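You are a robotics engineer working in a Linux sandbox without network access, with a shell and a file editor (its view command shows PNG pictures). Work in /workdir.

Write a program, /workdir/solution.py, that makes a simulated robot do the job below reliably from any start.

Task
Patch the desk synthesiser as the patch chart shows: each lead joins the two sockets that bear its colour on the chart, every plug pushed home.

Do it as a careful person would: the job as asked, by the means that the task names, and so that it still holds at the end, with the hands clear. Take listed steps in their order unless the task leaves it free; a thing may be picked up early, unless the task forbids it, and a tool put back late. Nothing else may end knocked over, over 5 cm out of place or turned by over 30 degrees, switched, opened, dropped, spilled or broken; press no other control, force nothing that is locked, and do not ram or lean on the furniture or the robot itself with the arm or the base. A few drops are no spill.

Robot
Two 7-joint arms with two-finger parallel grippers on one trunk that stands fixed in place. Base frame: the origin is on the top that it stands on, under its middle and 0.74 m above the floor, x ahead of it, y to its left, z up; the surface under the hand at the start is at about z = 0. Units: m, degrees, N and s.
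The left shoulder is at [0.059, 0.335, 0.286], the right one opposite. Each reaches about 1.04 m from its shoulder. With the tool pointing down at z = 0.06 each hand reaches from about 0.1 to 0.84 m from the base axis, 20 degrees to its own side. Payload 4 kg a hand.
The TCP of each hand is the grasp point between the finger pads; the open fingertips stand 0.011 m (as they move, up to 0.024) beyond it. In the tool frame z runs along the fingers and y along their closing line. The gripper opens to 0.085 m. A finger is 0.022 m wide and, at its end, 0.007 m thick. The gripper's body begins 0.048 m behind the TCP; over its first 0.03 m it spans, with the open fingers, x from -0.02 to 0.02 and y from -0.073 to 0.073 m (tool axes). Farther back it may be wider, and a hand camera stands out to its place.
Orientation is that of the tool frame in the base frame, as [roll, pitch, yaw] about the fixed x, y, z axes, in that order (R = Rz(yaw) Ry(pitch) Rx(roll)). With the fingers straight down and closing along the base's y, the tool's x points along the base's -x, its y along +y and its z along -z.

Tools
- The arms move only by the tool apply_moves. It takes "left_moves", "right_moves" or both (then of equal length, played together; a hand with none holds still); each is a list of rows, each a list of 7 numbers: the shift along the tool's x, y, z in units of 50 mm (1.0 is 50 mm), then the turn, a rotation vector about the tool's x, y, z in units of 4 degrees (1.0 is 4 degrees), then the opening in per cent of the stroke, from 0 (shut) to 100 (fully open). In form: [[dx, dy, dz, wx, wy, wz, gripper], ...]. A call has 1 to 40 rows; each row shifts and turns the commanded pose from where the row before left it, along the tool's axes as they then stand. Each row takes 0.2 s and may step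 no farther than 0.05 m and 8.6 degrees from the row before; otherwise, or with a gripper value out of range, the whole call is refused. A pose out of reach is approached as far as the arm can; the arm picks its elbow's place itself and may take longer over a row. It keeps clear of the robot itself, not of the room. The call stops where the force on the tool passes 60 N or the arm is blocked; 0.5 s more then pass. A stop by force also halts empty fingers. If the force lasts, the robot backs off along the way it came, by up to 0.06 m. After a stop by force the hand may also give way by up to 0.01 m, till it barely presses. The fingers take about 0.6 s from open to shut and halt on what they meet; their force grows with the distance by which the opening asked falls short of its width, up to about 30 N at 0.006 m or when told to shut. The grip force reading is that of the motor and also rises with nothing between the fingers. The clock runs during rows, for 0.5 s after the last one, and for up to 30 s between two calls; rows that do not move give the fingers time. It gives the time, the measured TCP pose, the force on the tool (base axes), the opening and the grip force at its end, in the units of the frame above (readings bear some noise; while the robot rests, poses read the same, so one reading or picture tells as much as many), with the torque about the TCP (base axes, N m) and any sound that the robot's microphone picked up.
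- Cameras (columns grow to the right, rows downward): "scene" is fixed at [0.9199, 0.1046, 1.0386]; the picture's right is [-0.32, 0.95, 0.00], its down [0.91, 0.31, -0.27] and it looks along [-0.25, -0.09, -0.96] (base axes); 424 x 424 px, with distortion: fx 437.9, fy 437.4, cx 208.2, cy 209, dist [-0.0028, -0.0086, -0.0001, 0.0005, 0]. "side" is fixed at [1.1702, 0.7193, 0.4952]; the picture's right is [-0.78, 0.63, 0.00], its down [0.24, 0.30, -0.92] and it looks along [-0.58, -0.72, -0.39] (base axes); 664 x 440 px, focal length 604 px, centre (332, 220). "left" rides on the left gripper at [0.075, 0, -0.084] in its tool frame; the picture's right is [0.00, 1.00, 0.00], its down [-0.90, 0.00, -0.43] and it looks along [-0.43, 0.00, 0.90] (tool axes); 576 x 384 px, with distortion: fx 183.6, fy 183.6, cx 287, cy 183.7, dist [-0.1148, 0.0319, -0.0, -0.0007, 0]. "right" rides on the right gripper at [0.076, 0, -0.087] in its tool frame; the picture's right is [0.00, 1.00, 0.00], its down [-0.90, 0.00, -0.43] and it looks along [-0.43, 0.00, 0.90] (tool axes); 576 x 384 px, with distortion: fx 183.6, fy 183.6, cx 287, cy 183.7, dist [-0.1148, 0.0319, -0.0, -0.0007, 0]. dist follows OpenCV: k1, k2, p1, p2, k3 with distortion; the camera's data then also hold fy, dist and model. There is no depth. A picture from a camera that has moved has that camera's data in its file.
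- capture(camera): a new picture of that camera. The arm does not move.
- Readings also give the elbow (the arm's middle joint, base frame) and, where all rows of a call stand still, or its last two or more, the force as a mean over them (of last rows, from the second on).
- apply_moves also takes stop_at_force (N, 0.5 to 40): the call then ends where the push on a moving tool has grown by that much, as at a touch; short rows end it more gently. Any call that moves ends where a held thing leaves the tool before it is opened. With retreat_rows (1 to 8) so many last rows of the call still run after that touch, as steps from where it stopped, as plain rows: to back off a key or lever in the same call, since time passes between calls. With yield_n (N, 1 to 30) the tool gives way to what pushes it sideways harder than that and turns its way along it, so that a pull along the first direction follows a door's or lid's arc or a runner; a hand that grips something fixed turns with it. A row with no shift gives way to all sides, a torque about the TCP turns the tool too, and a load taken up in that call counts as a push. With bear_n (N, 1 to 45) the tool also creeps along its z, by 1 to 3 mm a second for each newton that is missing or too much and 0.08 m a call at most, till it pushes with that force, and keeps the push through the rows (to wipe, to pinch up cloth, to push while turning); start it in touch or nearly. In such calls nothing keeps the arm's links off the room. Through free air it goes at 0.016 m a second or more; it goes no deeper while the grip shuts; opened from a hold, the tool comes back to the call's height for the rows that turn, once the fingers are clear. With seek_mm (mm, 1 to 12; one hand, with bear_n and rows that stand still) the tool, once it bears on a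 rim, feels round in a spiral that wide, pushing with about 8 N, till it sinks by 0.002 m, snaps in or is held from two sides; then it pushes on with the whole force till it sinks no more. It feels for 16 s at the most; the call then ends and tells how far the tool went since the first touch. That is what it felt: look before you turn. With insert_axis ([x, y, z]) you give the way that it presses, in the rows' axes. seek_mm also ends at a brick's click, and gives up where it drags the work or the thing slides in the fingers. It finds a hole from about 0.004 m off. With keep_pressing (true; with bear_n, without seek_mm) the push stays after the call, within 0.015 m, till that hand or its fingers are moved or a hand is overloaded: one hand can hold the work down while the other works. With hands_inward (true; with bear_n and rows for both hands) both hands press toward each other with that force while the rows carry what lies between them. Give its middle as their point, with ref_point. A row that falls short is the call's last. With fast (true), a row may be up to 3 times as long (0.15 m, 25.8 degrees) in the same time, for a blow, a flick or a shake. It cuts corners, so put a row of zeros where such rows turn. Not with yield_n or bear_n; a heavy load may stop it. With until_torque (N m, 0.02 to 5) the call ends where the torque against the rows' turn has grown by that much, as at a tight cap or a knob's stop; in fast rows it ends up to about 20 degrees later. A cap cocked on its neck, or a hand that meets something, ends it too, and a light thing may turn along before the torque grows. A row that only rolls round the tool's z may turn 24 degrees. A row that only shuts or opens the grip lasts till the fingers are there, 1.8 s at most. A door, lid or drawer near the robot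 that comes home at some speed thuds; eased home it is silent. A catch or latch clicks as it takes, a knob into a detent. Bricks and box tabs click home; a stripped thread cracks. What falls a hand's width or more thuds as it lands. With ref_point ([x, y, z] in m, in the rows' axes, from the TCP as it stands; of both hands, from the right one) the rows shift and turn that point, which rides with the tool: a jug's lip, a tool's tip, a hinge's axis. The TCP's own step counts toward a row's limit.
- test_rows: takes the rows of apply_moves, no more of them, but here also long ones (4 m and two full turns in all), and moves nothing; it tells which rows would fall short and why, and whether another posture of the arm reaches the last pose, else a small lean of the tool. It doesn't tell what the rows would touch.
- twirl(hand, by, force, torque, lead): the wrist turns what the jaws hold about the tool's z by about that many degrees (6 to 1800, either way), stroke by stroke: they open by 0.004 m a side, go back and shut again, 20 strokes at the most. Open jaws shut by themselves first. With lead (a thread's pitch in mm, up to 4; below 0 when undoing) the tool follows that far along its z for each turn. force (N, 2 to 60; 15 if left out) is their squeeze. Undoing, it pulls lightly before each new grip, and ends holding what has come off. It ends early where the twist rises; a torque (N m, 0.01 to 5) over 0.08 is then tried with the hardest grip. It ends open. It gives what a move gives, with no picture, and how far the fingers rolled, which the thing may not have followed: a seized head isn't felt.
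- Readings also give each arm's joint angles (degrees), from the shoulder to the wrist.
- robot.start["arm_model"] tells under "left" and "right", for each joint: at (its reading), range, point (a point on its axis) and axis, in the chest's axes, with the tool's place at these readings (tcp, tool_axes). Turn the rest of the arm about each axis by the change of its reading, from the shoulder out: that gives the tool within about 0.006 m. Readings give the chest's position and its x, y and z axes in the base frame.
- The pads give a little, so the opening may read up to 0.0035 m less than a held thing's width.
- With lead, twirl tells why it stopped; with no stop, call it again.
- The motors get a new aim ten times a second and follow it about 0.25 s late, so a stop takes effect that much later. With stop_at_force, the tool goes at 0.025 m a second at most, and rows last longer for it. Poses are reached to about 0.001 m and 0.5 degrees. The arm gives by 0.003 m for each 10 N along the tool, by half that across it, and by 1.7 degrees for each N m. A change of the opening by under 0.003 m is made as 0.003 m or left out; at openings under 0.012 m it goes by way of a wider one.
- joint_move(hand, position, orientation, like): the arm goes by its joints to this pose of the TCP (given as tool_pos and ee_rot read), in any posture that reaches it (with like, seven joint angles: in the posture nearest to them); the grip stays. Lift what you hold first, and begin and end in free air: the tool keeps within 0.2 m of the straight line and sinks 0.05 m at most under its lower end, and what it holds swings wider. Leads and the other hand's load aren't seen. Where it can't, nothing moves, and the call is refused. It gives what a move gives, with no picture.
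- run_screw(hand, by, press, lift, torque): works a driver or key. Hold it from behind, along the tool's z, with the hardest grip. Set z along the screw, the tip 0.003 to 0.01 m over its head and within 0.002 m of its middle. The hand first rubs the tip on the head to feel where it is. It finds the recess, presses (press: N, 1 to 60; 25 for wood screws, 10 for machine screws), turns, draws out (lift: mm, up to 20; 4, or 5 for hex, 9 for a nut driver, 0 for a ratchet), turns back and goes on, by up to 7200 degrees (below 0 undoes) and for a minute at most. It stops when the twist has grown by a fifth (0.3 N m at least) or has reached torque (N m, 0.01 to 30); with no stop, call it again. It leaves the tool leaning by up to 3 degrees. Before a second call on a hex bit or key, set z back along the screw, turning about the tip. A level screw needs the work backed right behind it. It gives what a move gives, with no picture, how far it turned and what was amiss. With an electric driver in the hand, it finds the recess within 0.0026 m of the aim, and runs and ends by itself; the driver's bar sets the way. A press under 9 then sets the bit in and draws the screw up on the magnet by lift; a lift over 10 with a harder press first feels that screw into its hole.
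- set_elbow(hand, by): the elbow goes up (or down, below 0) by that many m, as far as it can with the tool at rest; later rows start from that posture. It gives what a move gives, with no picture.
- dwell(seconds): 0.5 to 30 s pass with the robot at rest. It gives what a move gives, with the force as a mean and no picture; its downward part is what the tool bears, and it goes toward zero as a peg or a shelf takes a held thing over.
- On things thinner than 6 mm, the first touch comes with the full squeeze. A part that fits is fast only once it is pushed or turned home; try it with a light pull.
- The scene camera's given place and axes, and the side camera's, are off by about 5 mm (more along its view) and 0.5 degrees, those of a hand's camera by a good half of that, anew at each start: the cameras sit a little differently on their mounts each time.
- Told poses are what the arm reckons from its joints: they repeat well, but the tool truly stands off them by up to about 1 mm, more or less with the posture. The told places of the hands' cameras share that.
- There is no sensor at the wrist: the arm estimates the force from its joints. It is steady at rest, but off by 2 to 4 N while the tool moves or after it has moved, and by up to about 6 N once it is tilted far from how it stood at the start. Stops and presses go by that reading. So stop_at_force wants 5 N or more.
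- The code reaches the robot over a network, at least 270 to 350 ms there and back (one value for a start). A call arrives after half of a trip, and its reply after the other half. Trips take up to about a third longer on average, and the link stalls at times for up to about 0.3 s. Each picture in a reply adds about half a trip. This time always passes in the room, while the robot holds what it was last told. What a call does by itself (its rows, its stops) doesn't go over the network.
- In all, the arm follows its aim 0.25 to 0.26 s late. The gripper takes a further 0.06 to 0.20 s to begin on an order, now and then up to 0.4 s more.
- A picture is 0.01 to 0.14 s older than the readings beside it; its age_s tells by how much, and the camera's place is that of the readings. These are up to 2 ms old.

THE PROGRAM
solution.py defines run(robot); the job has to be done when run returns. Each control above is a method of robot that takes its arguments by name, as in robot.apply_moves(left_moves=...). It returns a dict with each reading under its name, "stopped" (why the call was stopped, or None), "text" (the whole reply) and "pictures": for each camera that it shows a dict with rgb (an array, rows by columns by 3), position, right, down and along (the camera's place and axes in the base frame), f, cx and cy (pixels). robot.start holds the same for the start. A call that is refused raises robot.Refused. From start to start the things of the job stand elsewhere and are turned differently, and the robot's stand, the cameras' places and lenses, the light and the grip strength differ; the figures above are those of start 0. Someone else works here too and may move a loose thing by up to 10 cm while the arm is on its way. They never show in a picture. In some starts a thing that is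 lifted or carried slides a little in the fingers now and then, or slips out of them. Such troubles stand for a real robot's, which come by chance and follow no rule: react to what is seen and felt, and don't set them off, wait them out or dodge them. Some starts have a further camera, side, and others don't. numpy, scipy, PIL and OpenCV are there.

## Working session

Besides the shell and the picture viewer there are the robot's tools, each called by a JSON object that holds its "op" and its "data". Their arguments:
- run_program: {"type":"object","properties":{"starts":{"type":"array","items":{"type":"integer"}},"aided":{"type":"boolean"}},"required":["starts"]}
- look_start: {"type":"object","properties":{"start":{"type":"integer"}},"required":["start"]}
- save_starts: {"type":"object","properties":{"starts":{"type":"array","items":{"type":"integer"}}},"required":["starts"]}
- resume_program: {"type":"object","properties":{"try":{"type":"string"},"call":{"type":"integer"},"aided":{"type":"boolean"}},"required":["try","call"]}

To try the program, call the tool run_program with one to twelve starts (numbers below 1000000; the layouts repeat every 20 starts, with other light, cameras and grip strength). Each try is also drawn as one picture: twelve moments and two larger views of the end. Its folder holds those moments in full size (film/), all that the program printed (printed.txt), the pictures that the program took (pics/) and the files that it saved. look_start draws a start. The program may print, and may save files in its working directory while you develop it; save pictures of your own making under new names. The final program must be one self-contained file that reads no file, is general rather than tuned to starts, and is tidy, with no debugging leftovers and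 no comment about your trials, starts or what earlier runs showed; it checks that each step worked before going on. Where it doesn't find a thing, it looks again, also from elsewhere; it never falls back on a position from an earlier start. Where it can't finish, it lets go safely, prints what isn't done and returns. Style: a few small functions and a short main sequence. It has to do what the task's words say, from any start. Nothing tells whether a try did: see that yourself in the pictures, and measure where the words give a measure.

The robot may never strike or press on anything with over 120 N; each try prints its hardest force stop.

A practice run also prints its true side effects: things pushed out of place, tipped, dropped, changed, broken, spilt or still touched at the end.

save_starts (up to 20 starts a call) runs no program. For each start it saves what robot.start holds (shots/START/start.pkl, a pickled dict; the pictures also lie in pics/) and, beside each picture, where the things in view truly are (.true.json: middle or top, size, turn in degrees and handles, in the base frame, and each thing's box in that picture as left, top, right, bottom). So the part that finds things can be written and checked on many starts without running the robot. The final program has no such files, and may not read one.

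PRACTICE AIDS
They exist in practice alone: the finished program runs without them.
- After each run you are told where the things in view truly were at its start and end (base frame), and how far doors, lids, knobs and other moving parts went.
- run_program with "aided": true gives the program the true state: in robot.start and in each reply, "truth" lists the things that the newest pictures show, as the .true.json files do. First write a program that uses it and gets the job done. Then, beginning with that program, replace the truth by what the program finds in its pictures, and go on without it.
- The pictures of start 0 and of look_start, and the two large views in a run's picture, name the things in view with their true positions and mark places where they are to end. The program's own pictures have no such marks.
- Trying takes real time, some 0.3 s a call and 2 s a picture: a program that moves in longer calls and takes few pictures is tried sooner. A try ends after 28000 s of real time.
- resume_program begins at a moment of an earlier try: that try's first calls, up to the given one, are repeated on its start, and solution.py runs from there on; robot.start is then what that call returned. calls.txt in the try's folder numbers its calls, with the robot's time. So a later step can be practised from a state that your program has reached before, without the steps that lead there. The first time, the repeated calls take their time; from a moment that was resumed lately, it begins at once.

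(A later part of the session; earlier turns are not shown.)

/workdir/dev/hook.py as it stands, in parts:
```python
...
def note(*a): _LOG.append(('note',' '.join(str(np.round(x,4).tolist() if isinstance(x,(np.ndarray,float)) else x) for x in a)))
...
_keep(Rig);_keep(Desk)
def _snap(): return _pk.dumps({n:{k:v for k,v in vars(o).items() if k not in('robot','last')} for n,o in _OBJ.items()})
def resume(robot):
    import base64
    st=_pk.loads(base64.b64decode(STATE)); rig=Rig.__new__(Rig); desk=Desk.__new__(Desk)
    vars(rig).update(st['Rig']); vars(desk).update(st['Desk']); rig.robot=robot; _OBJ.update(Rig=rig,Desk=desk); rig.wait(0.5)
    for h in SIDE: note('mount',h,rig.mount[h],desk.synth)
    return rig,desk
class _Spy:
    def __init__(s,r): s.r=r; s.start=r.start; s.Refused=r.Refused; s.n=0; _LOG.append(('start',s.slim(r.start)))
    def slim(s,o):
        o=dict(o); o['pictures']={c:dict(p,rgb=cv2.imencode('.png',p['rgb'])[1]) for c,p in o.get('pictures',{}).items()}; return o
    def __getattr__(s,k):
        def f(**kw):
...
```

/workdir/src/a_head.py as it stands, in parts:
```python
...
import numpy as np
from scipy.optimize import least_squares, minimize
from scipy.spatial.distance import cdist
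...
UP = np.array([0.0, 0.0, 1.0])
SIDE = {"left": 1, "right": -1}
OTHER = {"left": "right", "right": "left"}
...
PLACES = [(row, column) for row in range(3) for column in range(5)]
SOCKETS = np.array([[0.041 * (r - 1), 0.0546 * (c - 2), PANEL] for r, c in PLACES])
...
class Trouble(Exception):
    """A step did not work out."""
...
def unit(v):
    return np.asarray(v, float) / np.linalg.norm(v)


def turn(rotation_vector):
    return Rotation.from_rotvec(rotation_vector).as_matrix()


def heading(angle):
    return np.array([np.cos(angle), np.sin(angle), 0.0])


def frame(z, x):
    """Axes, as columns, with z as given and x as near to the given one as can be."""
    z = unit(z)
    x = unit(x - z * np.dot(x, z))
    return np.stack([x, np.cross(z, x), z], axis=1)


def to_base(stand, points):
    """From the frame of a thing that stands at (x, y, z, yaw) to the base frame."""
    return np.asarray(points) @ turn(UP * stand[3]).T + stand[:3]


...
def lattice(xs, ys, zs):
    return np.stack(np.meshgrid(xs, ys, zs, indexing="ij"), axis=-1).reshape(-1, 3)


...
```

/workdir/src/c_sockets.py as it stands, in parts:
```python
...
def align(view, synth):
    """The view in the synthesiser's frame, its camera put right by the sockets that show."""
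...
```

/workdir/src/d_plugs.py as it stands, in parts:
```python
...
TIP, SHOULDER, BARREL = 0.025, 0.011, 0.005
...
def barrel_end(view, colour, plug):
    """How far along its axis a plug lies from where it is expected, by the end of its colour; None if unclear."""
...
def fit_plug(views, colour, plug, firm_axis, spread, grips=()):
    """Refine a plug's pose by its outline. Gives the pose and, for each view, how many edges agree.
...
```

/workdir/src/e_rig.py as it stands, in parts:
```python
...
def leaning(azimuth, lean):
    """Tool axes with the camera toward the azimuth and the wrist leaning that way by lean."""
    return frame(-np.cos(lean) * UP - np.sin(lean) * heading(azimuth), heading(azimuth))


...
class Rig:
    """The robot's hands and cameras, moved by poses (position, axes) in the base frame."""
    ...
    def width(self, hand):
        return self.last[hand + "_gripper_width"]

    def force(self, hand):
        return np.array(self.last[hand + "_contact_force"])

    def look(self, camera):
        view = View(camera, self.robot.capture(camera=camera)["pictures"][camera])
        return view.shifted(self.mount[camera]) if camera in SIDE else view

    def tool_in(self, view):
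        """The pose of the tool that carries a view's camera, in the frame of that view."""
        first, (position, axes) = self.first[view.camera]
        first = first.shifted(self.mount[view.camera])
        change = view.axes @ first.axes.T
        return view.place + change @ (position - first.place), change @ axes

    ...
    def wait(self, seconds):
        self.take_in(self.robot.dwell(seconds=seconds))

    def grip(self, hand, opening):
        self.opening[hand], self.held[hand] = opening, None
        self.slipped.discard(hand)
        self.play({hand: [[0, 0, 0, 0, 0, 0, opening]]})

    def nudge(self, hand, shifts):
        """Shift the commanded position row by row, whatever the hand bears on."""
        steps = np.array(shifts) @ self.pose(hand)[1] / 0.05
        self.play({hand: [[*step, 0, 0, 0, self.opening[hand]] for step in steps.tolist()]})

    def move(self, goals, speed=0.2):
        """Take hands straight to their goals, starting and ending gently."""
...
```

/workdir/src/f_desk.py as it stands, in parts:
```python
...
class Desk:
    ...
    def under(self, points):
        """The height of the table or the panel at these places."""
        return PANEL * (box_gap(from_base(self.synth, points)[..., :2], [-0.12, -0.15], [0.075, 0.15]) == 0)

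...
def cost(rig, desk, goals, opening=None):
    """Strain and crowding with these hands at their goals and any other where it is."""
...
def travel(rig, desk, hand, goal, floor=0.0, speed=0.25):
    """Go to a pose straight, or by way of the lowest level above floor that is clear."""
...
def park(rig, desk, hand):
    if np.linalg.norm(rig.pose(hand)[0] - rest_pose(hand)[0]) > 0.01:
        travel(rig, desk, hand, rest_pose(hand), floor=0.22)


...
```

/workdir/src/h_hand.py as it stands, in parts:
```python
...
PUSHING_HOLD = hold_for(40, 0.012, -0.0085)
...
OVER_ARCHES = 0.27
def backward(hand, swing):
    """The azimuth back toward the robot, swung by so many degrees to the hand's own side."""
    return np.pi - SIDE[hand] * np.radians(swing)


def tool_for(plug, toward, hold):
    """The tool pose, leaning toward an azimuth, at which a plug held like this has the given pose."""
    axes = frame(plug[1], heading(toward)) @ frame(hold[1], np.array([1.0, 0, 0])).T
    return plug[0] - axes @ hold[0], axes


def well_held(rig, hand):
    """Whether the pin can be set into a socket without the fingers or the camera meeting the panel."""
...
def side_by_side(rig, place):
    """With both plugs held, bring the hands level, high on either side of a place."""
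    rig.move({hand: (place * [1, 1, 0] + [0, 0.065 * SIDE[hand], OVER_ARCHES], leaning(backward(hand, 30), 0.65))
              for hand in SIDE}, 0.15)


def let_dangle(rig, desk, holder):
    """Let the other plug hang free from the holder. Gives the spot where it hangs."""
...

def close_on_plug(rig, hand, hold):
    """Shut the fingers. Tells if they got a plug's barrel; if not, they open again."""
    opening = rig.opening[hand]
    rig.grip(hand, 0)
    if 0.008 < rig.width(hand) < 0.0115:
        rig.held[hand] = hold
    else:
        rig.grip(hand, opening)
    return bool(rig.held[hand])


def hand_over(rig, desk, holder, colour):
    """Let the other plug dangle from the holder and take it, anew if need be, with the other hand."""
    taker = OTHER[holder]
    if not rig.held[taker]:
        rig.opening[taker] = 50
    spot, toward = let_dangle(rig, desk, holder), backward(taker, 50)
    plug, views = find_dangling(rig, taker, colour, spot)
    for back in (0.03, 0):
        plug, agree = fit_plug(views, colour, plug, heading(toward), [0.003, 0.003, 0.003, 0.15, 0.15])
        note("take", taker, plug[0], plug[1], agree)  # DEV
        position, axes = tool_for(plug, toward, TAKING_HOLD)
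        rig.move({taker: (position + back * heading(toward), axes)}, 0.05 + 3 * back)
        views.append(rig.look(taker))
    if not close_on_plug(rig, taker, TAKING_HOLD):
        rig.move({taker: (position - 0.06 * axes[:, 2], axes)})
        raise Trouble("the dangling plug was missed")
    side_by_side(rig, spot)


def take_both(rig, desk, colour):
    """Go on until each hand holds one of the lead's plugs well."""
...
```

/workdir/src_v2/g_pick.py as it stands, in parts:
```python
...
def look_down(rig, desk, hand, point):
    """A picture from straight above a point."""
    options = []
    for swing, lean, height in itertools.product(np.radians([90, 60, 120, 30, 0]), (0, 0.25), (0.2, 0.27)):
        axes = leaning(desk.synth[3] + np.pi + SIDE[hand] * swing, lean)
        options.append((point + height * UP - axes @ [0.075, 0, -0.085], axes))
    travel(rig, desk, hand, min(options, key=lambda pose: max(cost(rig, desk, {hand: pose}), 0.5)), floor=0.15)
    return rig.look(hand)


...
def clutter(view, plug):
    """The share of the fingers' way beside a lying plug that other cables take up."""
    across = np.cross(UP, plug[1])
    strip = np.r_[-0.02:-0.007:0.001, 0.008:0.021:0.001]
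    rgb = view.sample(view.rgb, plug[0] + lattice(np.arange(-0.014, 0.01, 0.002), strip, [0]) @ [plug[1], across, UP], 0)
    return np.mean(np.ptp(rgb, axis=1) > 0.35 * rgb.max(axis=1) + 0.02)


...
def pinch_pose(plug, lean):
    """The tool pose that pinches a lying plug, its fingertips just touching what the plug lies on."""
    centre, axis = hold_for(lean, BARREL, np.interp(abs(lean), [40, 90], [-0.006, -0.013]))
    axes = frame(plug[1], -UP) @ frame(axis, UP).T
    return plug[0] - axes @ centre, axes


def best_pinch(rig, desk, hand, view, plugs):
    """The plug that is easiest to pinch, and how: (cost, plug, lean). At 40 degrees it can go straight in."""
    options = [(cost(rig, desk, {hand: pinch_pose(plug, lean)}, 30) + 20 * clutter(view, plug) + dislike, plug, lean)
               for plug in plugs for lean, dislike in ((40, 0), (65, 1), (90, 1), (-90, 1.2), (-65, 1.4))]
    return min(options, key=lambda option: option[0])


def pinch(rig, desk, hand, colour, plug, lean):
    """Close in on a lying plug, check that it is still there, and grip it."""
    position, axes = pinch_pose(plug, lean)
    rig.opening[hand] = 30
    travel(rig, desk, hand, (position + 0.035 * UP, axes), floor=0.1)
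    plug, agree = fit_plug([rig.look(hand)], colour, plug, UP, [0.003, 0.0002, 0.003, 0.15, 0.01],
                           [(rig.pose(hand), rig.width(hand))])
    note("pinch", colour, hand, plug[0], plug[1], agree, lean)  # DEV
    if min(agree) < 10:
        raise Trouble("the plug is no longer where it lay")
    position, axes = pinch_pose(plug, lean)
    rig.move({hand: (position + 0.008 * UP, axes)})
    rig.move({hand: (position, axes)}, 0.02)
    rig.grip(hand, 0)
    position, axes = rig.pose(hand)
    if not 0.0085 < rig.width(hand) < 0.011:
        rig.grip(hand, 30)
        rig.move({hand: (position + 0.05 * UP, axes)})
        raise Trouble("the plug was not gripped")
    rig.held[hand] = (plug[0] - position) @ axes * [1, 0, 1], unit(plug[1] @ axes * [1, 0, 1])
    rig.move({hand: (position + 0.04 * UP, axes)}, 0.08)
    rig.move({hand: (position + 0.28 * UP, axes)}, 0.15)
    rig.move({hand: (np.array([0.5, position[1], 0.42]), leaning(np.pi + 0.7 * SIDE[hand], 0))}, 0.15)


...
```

```bash
cd /workdir && cat > src/i_insert.py <<'EOF'
# ---------------------------------------------------------------- plugging in

SWINGS = (30, 20, 40, 10, 50, 0, 60)


def azimuth(desk, hand, swing):
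    """The way a hand leans over the panel: toward its back, and by swing to the hand's own side."""
    return desk.synth[3] + backward(hand, swing)


def over(socket, height, toward, hold):
    """The tool pose with a plug upright and its tip this high over a socket."""
    return tool_for((socket + (TIP + height) * UP, -UP), toward, hold)


def facing(rig, hand):
    """The azimuth toward which a hand leans now."""
    x, y, _ = rig.pose(hand)[1][:, 0]
    return np.arctan2(y, x)


def pin_tip(pose, hold):
    return pose[0] + pose[1] @ (hold[0] + TIP * hold[1])


def formation(rig, desk, hand, index, height, hold, shifts, other_swings):
    """The easiest goals with one hand's plug over a socket and the other hand at one of these shifts from it."""
    other, socket, options = OTHER[hand], to_base(desk.stands[hand], SOCKETS[index]), []
    for shift, swing, other_swing in itertools.product(shifts, SWINGS, other_swings):
        place = to_base(desk.synth, SOCKETS[index] + np.multiply(shift, [1, SIDE[other], 1]))
        options.append({hand: over(socket, height, azimuth(desk, hand, swing), hold),
                        other: (place, leaning(azimuth(desk, other, other_swing), 0.65))})
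    costs = [cost(rig, desk, goals) + 0.3 * k / len(options) for k, goals in enumerate(options)]
    note("formation", hand, min(costs), int(np.argmin(costs)))  # DEV
    return options[int(np.argmin(costs))]


def measure_hold(rig, desk, hand, colour):
    """Measure with both hands' cameras how the plug sits in a hand. Tells if it showed clearly."""
    views = [align(rig.look(camera), desk.stands[camera]) for camera in (hand, OTHER[hand])]
    position, axes = rig.tool_in(views[0])
    centre, axis = position + axes @ rig.held[hand][0], axes @ rig.held[hand][1]
    slide = barrel_end(views[0], colour, (centre, axis)) or 0
    plug, agree = fit_plug(views, colour, (centre + slide * axis, axis), axes[:, 1],
                           [0.003, 1e-5, 0.003, 0.12, 1e-4], [((position, axes), rig.width(hand))])
    note("hold", hand, round(1000 * slide, 1), agree, *[np.round([1000 * (h[0] + TIP * h[1]) @ np.cross([0, 1, 0], PUSHING_HOLD[1]), 1000 * (h[0] + TIP * h[1]) @ PUSHING_HOLD[1], np.degrees(np.arctan2(h[1][0], h[1][2]))], 1) for h in (rig.held[hand], ((plug[0] - position) @ axes, plug[1] @ axes))])  # DEV
    if agree[1] >= 5:
        rig.held[hand] = (plug[0] - position) @ axes, plug[1] @ axes
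    return agree[1] >= 5


def inspect(rig, desk, hand, colour, index):
    """Hold the plug over its socket, where both cameras see it, and check the hold."""
    for height in (0.085, 0.125):
        shifts = [(0.035, 0.11, height + 0.065), (0.045, 0.13, height + 0.065)]
        rig.move(formation(rig, desk, hand, index, height, rig.held[hand], shifts, (40, 30, 50)))
        if measure_hold(rig, desk, hand, colour):
            break
    else:
        rig.slipped.add(hand)
    if not well_held(rig, hand):
        raise Trouble(f"the plug sits badly in the {hand} hand")


def come_over(rig, desk, hand, index, hold, height):
    """Bring a hand high over a socket. The other one keeps near if it holds the lead, and else makes room."""
    goals = formation(rig, desk, hand, index, 0.003, hold, [(0.0, 0.13, 0.12), (0.05, 0.12, 0.12)], SWINGS[:4])
    goals[hand] = goals[hand][0] + height * UP, goals[hand][1]
    if not rig.held[OTHER[hand]]:
        park(rig, desk, OTHER[hand])
        del goals[OTHER[hand]]
    rig.move(goals)


def sight_socket(rig, desk, hand, index):
    """Where the arm has to reckon a socket to be, by what its camera sees. Gives that place and the view."""
    view = rig.look(hand)
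    aligned = align(view, desk.stands[hand])
    told, seen = (pin_tip(rig.tool_in(each), PUSHING_HOLD) for each in (view, aligned))
    return told + turn(UP * desk.synth[3]) @ (SOCKETS[index] - seen), aligned


def take_aim(rig, desk, hand, colour, index):
    """Lower the pin to just over its socket. Gives the socket's place."""
    toward, hold = facing(rig, hand), rig.held[hand]
    rig.move({hand: over(to_base(desk.stands[hand], SOCKETS[index]), 0.015, toward, hold)}, 0.08)
    rig.wait(0.5)
    socket, view = sight_socket(rig, desk, hand, index)
    position, axes = rig.tool_in(view)
    slide = barrel_end(view, colour, (position + axes @ hold[0], axes @ hold[1]))
    note("aim", hand, slide, np.round(1000 * (socket - to_base(desk.stands[hand], SOCKETS[index])), 1))  # DEV
    if abs(slide or 0) > 0.003:
        raise Trouble(f"the plug has slid in the {hand} hand")
    rig.move({hand: over(socket, 0.004, toward, hold)}, 0.03)
    return socket


def feel_for_socket(rig, hand, socket):
    """Set the pin down lightly, each time where the socket most likely is, until it sinks in."""
    span, stroke = np.arange(-0.006, 0.0061, 0.00025), -0.009 * UP
    axes = frame(UP, heading(facing(rig, hand)))
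    offsets = lattice(span, span, [0])
    places = socket + offsets @ axes.T
    belief = (1 + np.sum((offsets / [0.0024, 0.0017, 1]) ** 2, axis=1)) ** -2.5
    sent, landings = np.zeros(3), [pin_tip(rig.pose(hand), rig.held[hand])]
    for _ in range(20):
        aim = places[gaussian_filter(belief.reshape(len(span), -1), 3).argmax()]
        shift = (aim - sent - np.mean(landings[-4:], axis=0)) * [1, 1, 0]
        rig.nudge(hand, [shift, 0 * shift] + [stroke / 4] * 4)
        sent += shift
        tip = pin_tip(rig.pose(hand), rig.held[hand])
        note("probe", hand, np.round(1000 * (aim - socket) @ axes, 1)[:2], np.round(1000 * (tip - socket) @ axes, 1), np.round(rig.force(hand)))  # DEV
        if tip[2] < socket[2] - 0.0012:
            return np.r_[tip[:2], socket[2]]
        belief *= 1 - 0.85 * np.exp(-(np.linalg.norm((places - tip)[:, :2], axis=1) / 0.001) ** 4)
        landings.append(tip - sent)
        rig.nudge(hand, [-stroke / 2] * 2)
    raise Trouble("the pin does not find its socket")


def press(rig, hand, unloaded, limit, floor):
    """Push down step by step, giving way sideways, up to a force, a snap or the tip's floor. Tells if it snapped."""
    start, snapped, sent = rig.pose(hand)[0], "snap" in rig.last["text"], np.zeros(3)
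    for _ in range(16):
        load = rig.force(hand) - unloaded
        if snapped or load[2] > limit or pin_tip(rig.pose(hand), rig.held[hand])[2] < floor:
            break
        shift = 0.0003 * load * [1, 1, 0] - 0.003 * UP
        rig.nudge(hand, [shift / 2] * 2)
        sent += shift
        snapped = "snap" in rig.last["text"]
        note("push", np.round(1000 * (rig.pose(hand)[0] - start), 1), np.round(rig.force(hand) - unloaded), snapped, round(1000 * (pin_tip(rig.pose(hand), rig.held[hand])[2] - floor), 1))  # DEV
    rig.nudge(hand, [(rig.pose(hand)[0] - start - sent) / 2] * 2)
    return snapped or "snap" in rig.last["text"]


def push_home(rig, hand, socket, unloaded):
    """Slide the pin in up to the socket's catch, grip the plug anew, deep between the pads, and push it home."""
    if press(rig, hand, unloaded, 6, socket[2] - 0.015):
        return
    tip = pin_tip(rig.pose(hand), rig.held[hand])
    if tip[2] > socket[2] - 0.005:
        raise Trouble("the pin sticks at the socket's mouth")
    rig.grip(hand, 22)
    rig.move({hand: over(np.r_[tip[:2], socket[2]], -0.009, facing(rig, hand), PUSHING_HOLD)}, 0.03)
    unloaded = rig.force(hand)
    if not close_on_plug(rig, hand, PUSHING_HOLD):
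        raise Trouble("the plug no longer stands in its socket")
    if not press(rig, hand, unloaded, 45, socket[2] - 0.0175):
        raise Trouble("the plug does not snap in")


def let_go(rig, hand):
    rig.grip(hand, 30)
    position, axes = rig.pose(hand)
    rig.move({hand: (position - 0.07 * axes[:, 2], axes)}, 0.1)


def plug_in(rig, desk, hand, colour, index):
    come_over(rig, desk, hand, index, rig.held[hand], 0.07)
    socket = take_aim(rig, desk, hand, colour, index)
    desk.doubtful.add(index)
    unloaded = rig.force(hand)
    push_home(rig, hand, feel_for_socket(rig, hand, socket), unloaded)
    desk.doubtful.remove(index)
    desk.seated.add(index)
    let_go(rig, hand)


def pull_out(rig, desk, hand, index):
    """Take the plug, if there is one, out of a socket and keep hold of it."""
    rig.grip(hand, 30)
    come_over(rig, desk, hand, index, PUSHING_HOLD, 0.15)
    toward = facing(rig, hand)
    position, axes = over(to_base(desk.stands[hand], SOCKETS[index]), -0.012, toward, PUSHING_HOLD)
    rig.move({hand: (position - 0.05 * axes[:, 2], axes)}, 0.1)
    position, axes = over(sight_socket(rig, desk, hand, index)[0], -0.012, toward, PUSHING_HOLD)
    rig.move({hand: (position, axes)}, 0.05)
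    desk.seated.discard(index)
    desk.doubtful.add(index)
    if close_on_plug(rig, hand, PUSHING_HOLD):
        rig.move({hand: (position + 0.035 * UP, axes)}, 0.02)
        rig.move({hand: (position + 0.1 * UP, axes)}, 0.1)
    else:
        let_go(rig, hand)
    desk.doubtful.remove(index)


EOF
cat > src/j_job.py <<'EOF'
# ---------------------------------------------------------------- the job

def working_order(patches):
    """Front sockets first, so that the hands don't lean over plugs that are already in."""
    def in_the_way(first, later):
        return sum((PLACES[a][0] < PLACES[b][0]) * max(2 - abs(PLACES[a][1] - PLACES[b][1]), 0)
                   for a in patches[first] for b in patches[later])
    return min(itertools.permutations(sorted(patches, key=lambda colour: -sum(patches[colour]))),
               key=lambda order: sum(in_the_way(*pair) for pair in itertools.combinations(order, 2)))


def sockets_of(desk, colour):
    """The socket that each hand serves."""
    return dict(zip(("right", "left"), sorted(desk.patches[colour], key=lambda k: PLACES[k][::-1])))


def back_off(rig):
    """Open the empty hands and lift both clear of whatever they bear on."""
    for hand in SIDE:
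        if not rig.held[hand]:
            rig.grip(hand, max(rig.opening[hand], 30))
        position, axes = rig.pose(hand)
        if position[2] < 0.16:
            rig.move({hand: (np.r_[position[:2], 0.18], axes)}, 0.06)


def patch(rig, desk, colour):
    """Take a lead from whatever state it is in to having both plugs home."""
    sockets = sockets_of(desk, colour)
    for hand, index in sockets.items():
        if index in desk.doubtful and not rig.held[hand]:
            pull_out(rig, desk, hand, index)
        desk.doubtful.discard(index)
    for hand, index in sockets.items():
        if index in desk.seated and sockets[OTHER[hand]] not in desk.seated and not well_held(rig, OTHER[hand]):
            pull_out(rig, desk, hand, index)
    waiting = [hand for hand, index in sockets.items() if index not in desk.seated]
    if len(waiting) == 2:
        take_both(rig, desk, colour)
        side_by_side(rig, to_base(desk.synth, np.mean(SOCKETS[desk.patches[colour]], axis=0)))
    for hand in waiting:
        inspect(rig, desk, hand, colour, sockets[hand])
    for hand in reversed(waiting):
        plug_in(rig, desk, hand, colour, sockets[hand])
    rig.look(rig.cameras[-1])  # DEV


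def set_aside(rig, desk, colour):
    """Let go of a lead that can't be patched: on the table, unless one of its plugs is in."""
    back_off(rig)
    for hand in SIDE:
        if rig.held[hand] and not desk.seated.intersection(desk.patches[colour]):
            spot = let_dangle(rig, desk, hand)
            park(rig, desk, OTHER[hand])
            rig.move({hand: (np.r_[spot[:2], desk.under(spot) + 0.05], rig.pose(hand)[1])}, 0.1)
        if rig.held[hand]:
            let_go(rig, hand)


def persist(rig, tries, step, *arguments):
    """Carry out a step, and after any trouble back off and take it up again. Gives its result, or None."""
    for attempt in range(tries):
        try:
            if attempt:
                back_off(rig)
            return step(rig, *arguments)
        except (Trouble, rig.robot.Refused) as trouble:
            print(f"{step.__name__}: {trouble}")
            note("TROUBLE", step.__name__, trouble, rig.last["clock"])  # DEV
    return None


def review(rig, desk):
    """Look at the plugs from the side, and count as doubtful any that isn't seen to be home."""
    colours = {index: colour for colour, pair in desk.patches.items() for index in pair}
    for (x, y, swing), hand in itertools.product(((0.0, 0.15, 45), (-0.05, 0.06, 10), (0.06, 0.17, 60)), SIDE):
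        park(rig, desk, OTHER[hand])
        options = [(to_base(desk.synth, [x, SIDE[hand] * y, z]), leaning(azimuth(desk, hand, swing + extra), 0.6))
                   for z in (0.2, 0.24) for extra in (0, -15, 15, -30)]
        travel(rig, desk, hand, min(options, key=lambda pose: max(cost(rig, desk, {hand: pose}), 0.5)), OVER_ARCHES)
        rig.wait(0.5)
        view = align(rig.look(hand), desk.stands[hand])
        note("review", hand, [barrel_end(view, colours[k], (SOCKETS[k] + SHOULDER * UP, -UP)) for k in sorted(desk.seated)])  # DEV


def withdraw(rig, desk):
    for hand in SIDE:
        park(rig, desk, hand)


EOF
python3 - <<'EOF'
def sub(f,a,b):
    s=open(f).read(); assert s.count(a)==1,(f,a,s.count(a)); open(f,'w').write(s.replace(a,b))
sub('/workdir/src/a_head.py','from scipy.optimize','from scipy.ndimage import gaussian_filter\nfrom scipy.optimize')
sub('/workdir/src/g_pick.py','''    options = [(cost(rig, desk, {hand: pinch_pose(plug, lean)}, 30) + 20 * clutter(view, plug) + dislike, plug, lean)
               for plug in plugs for lean, dislike in ((40, 0), (65, 1), (90, 1), (-90, 1.2), (-65, 1.4))]
''','''    options = []
    for plug, (lean, dislike) in itertools.product(plugs, ((40, 0), (65, 1), (90, 1), (-90, 1.2), (-65, 1.4))):
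        pose = pinch_pose(plug, lean)
        dislike += 20 * clutter(view, plug) + sum(np.linalg.norm(pose[0] - place) < 0.01 for place in desk.missed)
        options.append((cost(rig, desk, {hand: pose}, 30) + dislike, plug, lean))
''')
sub('/workdir/src/g_pick.py','''    rig.opening[hand] = 30
    travel(rig, desk, hand, (position + 0.035 * UP, axes), floor=0.1)
    plug, agree = fit_plug([rig.look(hand)], colour, plug, UP, [0.003, 0.0002, 0.003, 0.15, 0.01],
                           [(rig.pose(hand), rig.width(hand))])
    note("pinch", colour, hand, plug[0], plug[1], agree, lean)  # DEV
''','''    rig.opening[hand] = 30
    desk.missed.append(position)
    travel(rig, desk, hand, (position + 0.035 * UP, axes), floor=0.1)
    view = rig.look(hand)
    plug, agree = fit_plug([view], colour, plug, UP, [0.003, 0.0002, 0.003, 0.15, 0.01],
                           [(rig.tool_in(view), rig.width(hand))])
    note("pinch", colour, hand, plug[0], plug[1], agree, lean, barrel_end(view, colour, plug))  # DEV
''')
sub('/workdir/src/g_pick.py','''    rig.grip(hand, 0)
    position, axes = rig.pose(hand)
    if not 0.0085 < rig.width(hand) < 0.011:
        rig.grip(hand, 30)
        rig.move({hand: (position + 0.05 * UP, axes)})
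        raise Trouble("the plug was not gripped")
    rig.held[hand] = (plug[0] - position) @ axes * [1, 0, 1], unit(plug[1] @ axes * [1, 0, 1])
    rig.move({hand: (position + 0.04 * UP, axes)}, 0.08)
    rig.move({hand: (position + 0.28 * UP, axes)}, 0.15)
    rig.move({hand: (np.array([0.5, position[1], 0.42]), leaning(np.pi + 0.7 * SIDE[hand], 0))}, 0.15)
''','''    rig.wait(0.5)
    position, axes = rig.pose(hand)
    if not close_on_plug(rig, hand, ((plug[0] - position) @ axes * [1, 0, 1], unit(plug[1] @ axes * [1, 0, 1]))):
        raise Trouble("the plug was not gripped")
    rig.move({hand: (position + 0.04 * UP, axes)}, 0.08)
    rig.move({hand: (position + 0.28 * UP, axes)}, 0.15)
    rig.move({hand: (np.array([0.5, position[1], 0.37]), leaning(np.pi + 0.5 * SIDE[hand], 0))}, 0.15)
''')
s=open('/workdir/src/h_hand.py').read();i=s.index('def close_on_plug');j=s.index('def hand_over(')
f=s[i:j];open('/workdir/src/h_hand.py','w').write(s[:i]+s[j:])
sub('/workdir/src/g_pick.py','def pinch(rig',f+'def pinch(rig')
EOF
cat > dev/m2.py <<'EOF'
def run(robot):
    rig = Rig(robot)
    desk = persist(rig, 3, survey)
    for colour in working_order(desk.patches):
        note('=====',colour,rig.last['clock'])
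        persist(rig, 6, patch, desk, colour)
        if not desk.seated.issuperset(desk.patches[colour]):
            print('NOT DONE',colour); persist(rig, 2, set_aside, desk, colour)
    persist(rig, 2, review, desk)
    persist(rig, 3, withdraw, desk)
    rig.look(rig.cameras[-1])
    print('seated',len(desk.seated))
EOF
sed -i "s/for h in SIDE: note('mount',h,rig.mount\[h\],desk.synth)/for h in SIDE: note('mount',h,rig.mount[h],desk.stands[h])/; s/if k not in('robot','last')/if k not in('robot','last','first')/" dev/hook.py; grep -n first dev/hook.py | head -3
```

```text
12:def _snap(): return _pk.dumps({n:{k:v for k,v in vars(o).items() if k not in('robot','last','first')} for n,o in _OBJ.items()})
```

```bash
cd /workdir; wc -l src/*; cat src/a_head.py src/b_survey.py
```

```text
  124 src/a_head.py
   82 src/b_survey.py
   61 src/c_sockets.py
  141 src/d_plugs.py
  142 src/e_rig.py
  136 src/f_desk.py
  123 src/g_pick.py
  127 src/h_hand.py
  188 src/i_insert.py
   90 src/j_job.py
 1214 total
"""Patch the desk synthesiser as its patch chart shows.

Each lead is lifted by one plug so that the other dangles. The hands take the
dangling plugs in turn, tip down, and then push them home one after the other.
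Lengths are in metres. A plug's pose is (centre, unit vector toward its tip).
"""
import copy
import itertools

import cv2
import numpy as np
from scipy.ndimage import gaussian_filter
from scipy.optimize import least_squares, minimize
from scipy.spatial.distance import cdist
from scipy.spatial.transform import Rotation

UP = np.array([0.0, 0.0, 1.0])
SIDE = {"left": 1, "right": -1}
OTHER = {"left": "right", "right": "left"}
HUES = {"red": 0, "orange": 25, "yellow": 49, "green": 129, "blue": 222, "purple": 275}

# The synthesiser's own frame: x toward its front, origin under the middle socket.
PANEL = 0.052
PLACES = [(row, column) for row in range(3) for column in range(5)]
SOCKETS = np.array([[0.041 * (r - 1), 0.0546 * (c - 2), PANEL] for r, c in PLACES])
KNOBS = np.array([[-0.078, 0.0546 * (c - 2), PANEL + 0.008] for c in range(5)])
CHART_SLANT = np.radians(60)


class Trouble(Exception):
    """A step did not work out."""


# ---------------------------------------------------------------- geometry

def unit(v):
    return np.asarray(v, float) / np.linalg.norm(v)


def turn(rotation_vector):
    return Rotation.from_rotvec(rotation_vector).as_matrix()


def heading(angle):
    return np.array([np.cos(angle), np.sin(angle), 0.0])


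def frame(z, x):
    """Axes, as columns, with z as given and x as near to the given one as can be."""
    z = unit(z)
    x = unit(x - z * np.dot(x, z))
    return np.stack([x, np.cross(z, x), z], axis=1)


def to_base(stand, points):
    """From the frame of a thing that stands at (x, y, z, yaw) to the base frame."""
    return np.asarray(points) @ turn(UP * stand[3]).T + stand[:3]


def from_base(stand, points):
    return (np.asarray(points) - stand[:3]) @ turn(UP * stand[3])


def lattice(xs, ys, zs):
    return np.stack(np.meshgrid(xs, ys, zs, indexing="ij"), axis=-1).reshape(-1, 3)


# ---------------------------------------------------------------- pictures

class View:
    """A white-balanced picture with the place and lens of its camera."""

    def __init__(self, camera, picture):
        self.camera = camera
        self.place = np.array(picture["position"], float)
        self.axes = frame(picture["along"], np.array(picture["right"], float))
        self.focal = np.array([picture["f"], picture.get("fy") or picture["f"]])
        self.centre = np.array([picture["cx"], picture["cy"]])
        self.dist = np.zeros(5) if picture.get("dist") is None else picture["dist"]
        rgb = picture["rgb"].astype(np.float32)
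        top, low = rgb.max(axis=2), rgb.min(axis=2)
        pale = (top - low < 0.3 * top) & (top < 250)
        white = np.median(rgb[pale & (low >= np.percentile(low[pale], 60))], axis=0)
        self.rgb = rgb / white

    def shifted(self, error):
        """The same picture from a camera shifted and turned along its own axes."""
        view = copy.copy(self)
        view.place = self.place + self.axes @ error[:3]
        view.axes = self.axes @ turn(error[3:6])
        return view

    def within(self, stand):
        """The same picture with its camera's place given in the frame of a thing."""
        view = copy.copy(self)
        view.place, view.axes = from_base(stand, self.place), turn(-UP * stand[3]) @ self.axes
        return view

    def project(self, points):
        local = (points - self.place) @ self.axes
        depth = np.maximum(local[..., 2], 1e-3)
        x, y = local[..., 0] / depth, local[..., 1] / depth
        k1, k2, p1, p2, k3 = self.dist
        r2 = np.minimum(x * x + y * y, 5.0)
        gain = 1 + r2 * (k1 + r2 * (k2 + r2 * k3))
        bent = np.stack([x * gain + 2 * p1 * x * y + p2 * (r2 + 2 * x * x),
                         y * gain + 2 * p2 * x * y + p1 * (r2 + 2 * y * y)], axis=-1)
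        return np.where((r2 < 5.0)[..., None], bent * self.focal + self.centre, -1e3)

    def sample(self, image, points, outside=np.nan):
        """The image's values where these points are seen."""
        pixels = self.project(points).astype(np.float32).reshape(-1, 2)
        count = len(pixels)
        pixels = np.resize(pixels, (count // 512 + 1, 512, 2))
        values = cv2.remap(image, pixels, None, cv2.INTER_LINEAR, borderValue=(outside,) * 4)
        return values.reshape(-1, *image.shape[2:])[:count].reshape(points.shape[:-1] + image.shape[2:])


def hue_gap(rgb, colour):
    """Degrees of hue between each pixel and a lead's colour."""
    hue = cv2.cvtColor(rgb, cv2.COLOR_RGB2HSV)[..., 0]
    return np.abs((hue - HUES[colour] + 180) % 360 - 180)


# ---------------------------------------------------------------- synthesiser and chart

def pattern(dark, light):
    """Points of a thing with weights for correlating them with a picture's brightness."""
    dark, light = np.vstack(dark), np.vstack(light)
    weights = np.r_[np.zeros(len(dark)), np.ones(len(light))]
    return np.vstack([dark, light]), unit(weights - weights.mean())


def on_chart(points):
    """From (way up the slope, way across) to the frame at the chart's lower edge."""
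    up, across = np.asarray(points).T[:2]
    return np.stack([-up * np.cos(CHART_SLANT), across, up * np.sin(CHART_SLANT)], axis=-1)


COLUMNS, GAPS, ALONG = np.arange(-2, 3), np.arange(-1.5, 2), np.linspace(-0.07, 0.06, 6)
DISCS = np.array([[0.166 - 0.0582 * r, 0.0778 * (c - 2), 0] for r, c in PLACES])
SYNTH_PATTERN = pattern(
    [KNOBS, KNOBS, lattice([-0.107], np.linspace(-0.13, 0.13, 10), [PANEL]),
     lattice(ALONG, [-0.145, 0.145], [PANEL])],
    [lattice([-0.078, -0.041, 0, 0.041], GAPS * 0.0546, [PANEL]),
     lattice(ALONG, [-0.130, 0.130], [PANEL]), lattice([0.064], COLUMNS * 0.0546, [PANEL])])
CHART_PATTERN = pattern(
    [on_chart(DISCS), on_chart(lattice([0.216, 0.216, 0.258], COLUMNS * 0.0778, [0]))],
    [on_chart(lattice([0.02, 0.078, 0.192, 0.236], COLUMNS * 0.0778, [0])),
     on_chart(lattice([0.05, 0.216], GAPS * 0.0778, [0])),
     on_chart(lattice([0.05, 0.108, 0.166, 0.216], [-0.185, 0.185], [0]))])


def brightness(view, blur):
    return cv2.GaussianBlur(np.minimum(view.rgb.min(axis=2), 0.9), (0, 0), blur)


def settle_thing(view, thing, stand):
    """The nearby stand at which a pattern fits the picture best. Gives (likeness up to 1, stand)."""
    points, weights = thing
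    image = brightness(view, 1.0)
    scale = np.array([[0.004, 0, 0, 0], [0, 0.004, 0, 0], [0, 0, 0, 0.02]])

    def unlikeness(change):
        values = view.sample(image, to_base(stand + change @ scale, points), 0.6)
        return -weights @ values / (np.linalg.norm(values - values.mean()) + 0.1)
    first = min(lattice(*[np.arange(-3, 4)] * 2, [-1, 0, 1]), key=unlikeness)
    best = minimize(unlikeness, first, method="Nelder-Mead",
                    options={"initial_simplex": first + np.eye(4, 3, -1) / 2, "xatol": 0.05})
    return -best.fun, stand + best.x @ scale


def find_thing(view, thing):
    """Search the table for a pattern. Gives (likeness, stand)."""
    points, weights = thing
    step, margin, image = 0.005, 56, brightness(view, 1.0)
    xs, ys = np.arange(0.1, 0.9, step), np.arange(-0.55, 0.55, step)
    wide = [np.arange(-margin, len(a) + margin) * step + a[0] for a in (xs, ys)]
    maps = {z: view.sample(image, lattice(*wide, [z]), 0.6).reshape(len(wide[0]), -1)
            for z in set(points[:, 2])}
    found = []
    for yaw in np.radians(np.arange(-99, 100, 3)):
        shifts = np.rint(points @ turn(UP * yaw).T / step).astype(int) + margin
        values = np.stack([maps[z][i:i + len(xs), j:j + len(ys)]
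                           for (i, j, _), z in zip(shifts, points[:, 2])])
        score = np.tensordot(weights, values, 1) / (values.std(axis=0) * np.sqrt(len(points)) + 0.1)
        i, j = np.unravel_index(score.argmax(), score.shape)
        found.append((score[i, j], xs[i], ys[j], yaw))
    _, x, y, yaw = max(found)
    return settle_thing(view, thing, np.array([x, y, 0, yaw]))


def read_chart(view, chart):
    """The two sockets of each colour, or None unless the whole chart reads cleanly."""
    spots = lattice([-0.005, 0, 0.005], [-0.005, 0, 0.005], [0])
    rgb = np.stack([view.sample(view.rgb, to_base(chart, on_chart(disc + spots))) for disc in DISCS])
    if np.isnan(rgb).any():
        return None
    rgb = np.median(rgb, axis=1)
    gaps = {colour: hue_gap(rgb[None], colour)[0] for colour in HUES}
    patches = {}
    for k in np.flatnonzero(np.ptp(rgb, axis=1) > 0.35 * rgb.max(axis=1)):
        patches.setdefault(min(HUES, key=lambda colour: gaps[colour][k]), []).append(int(k))
    return patches if patches and all(len(pair) == 2 for pair in patches.values()) else None
```

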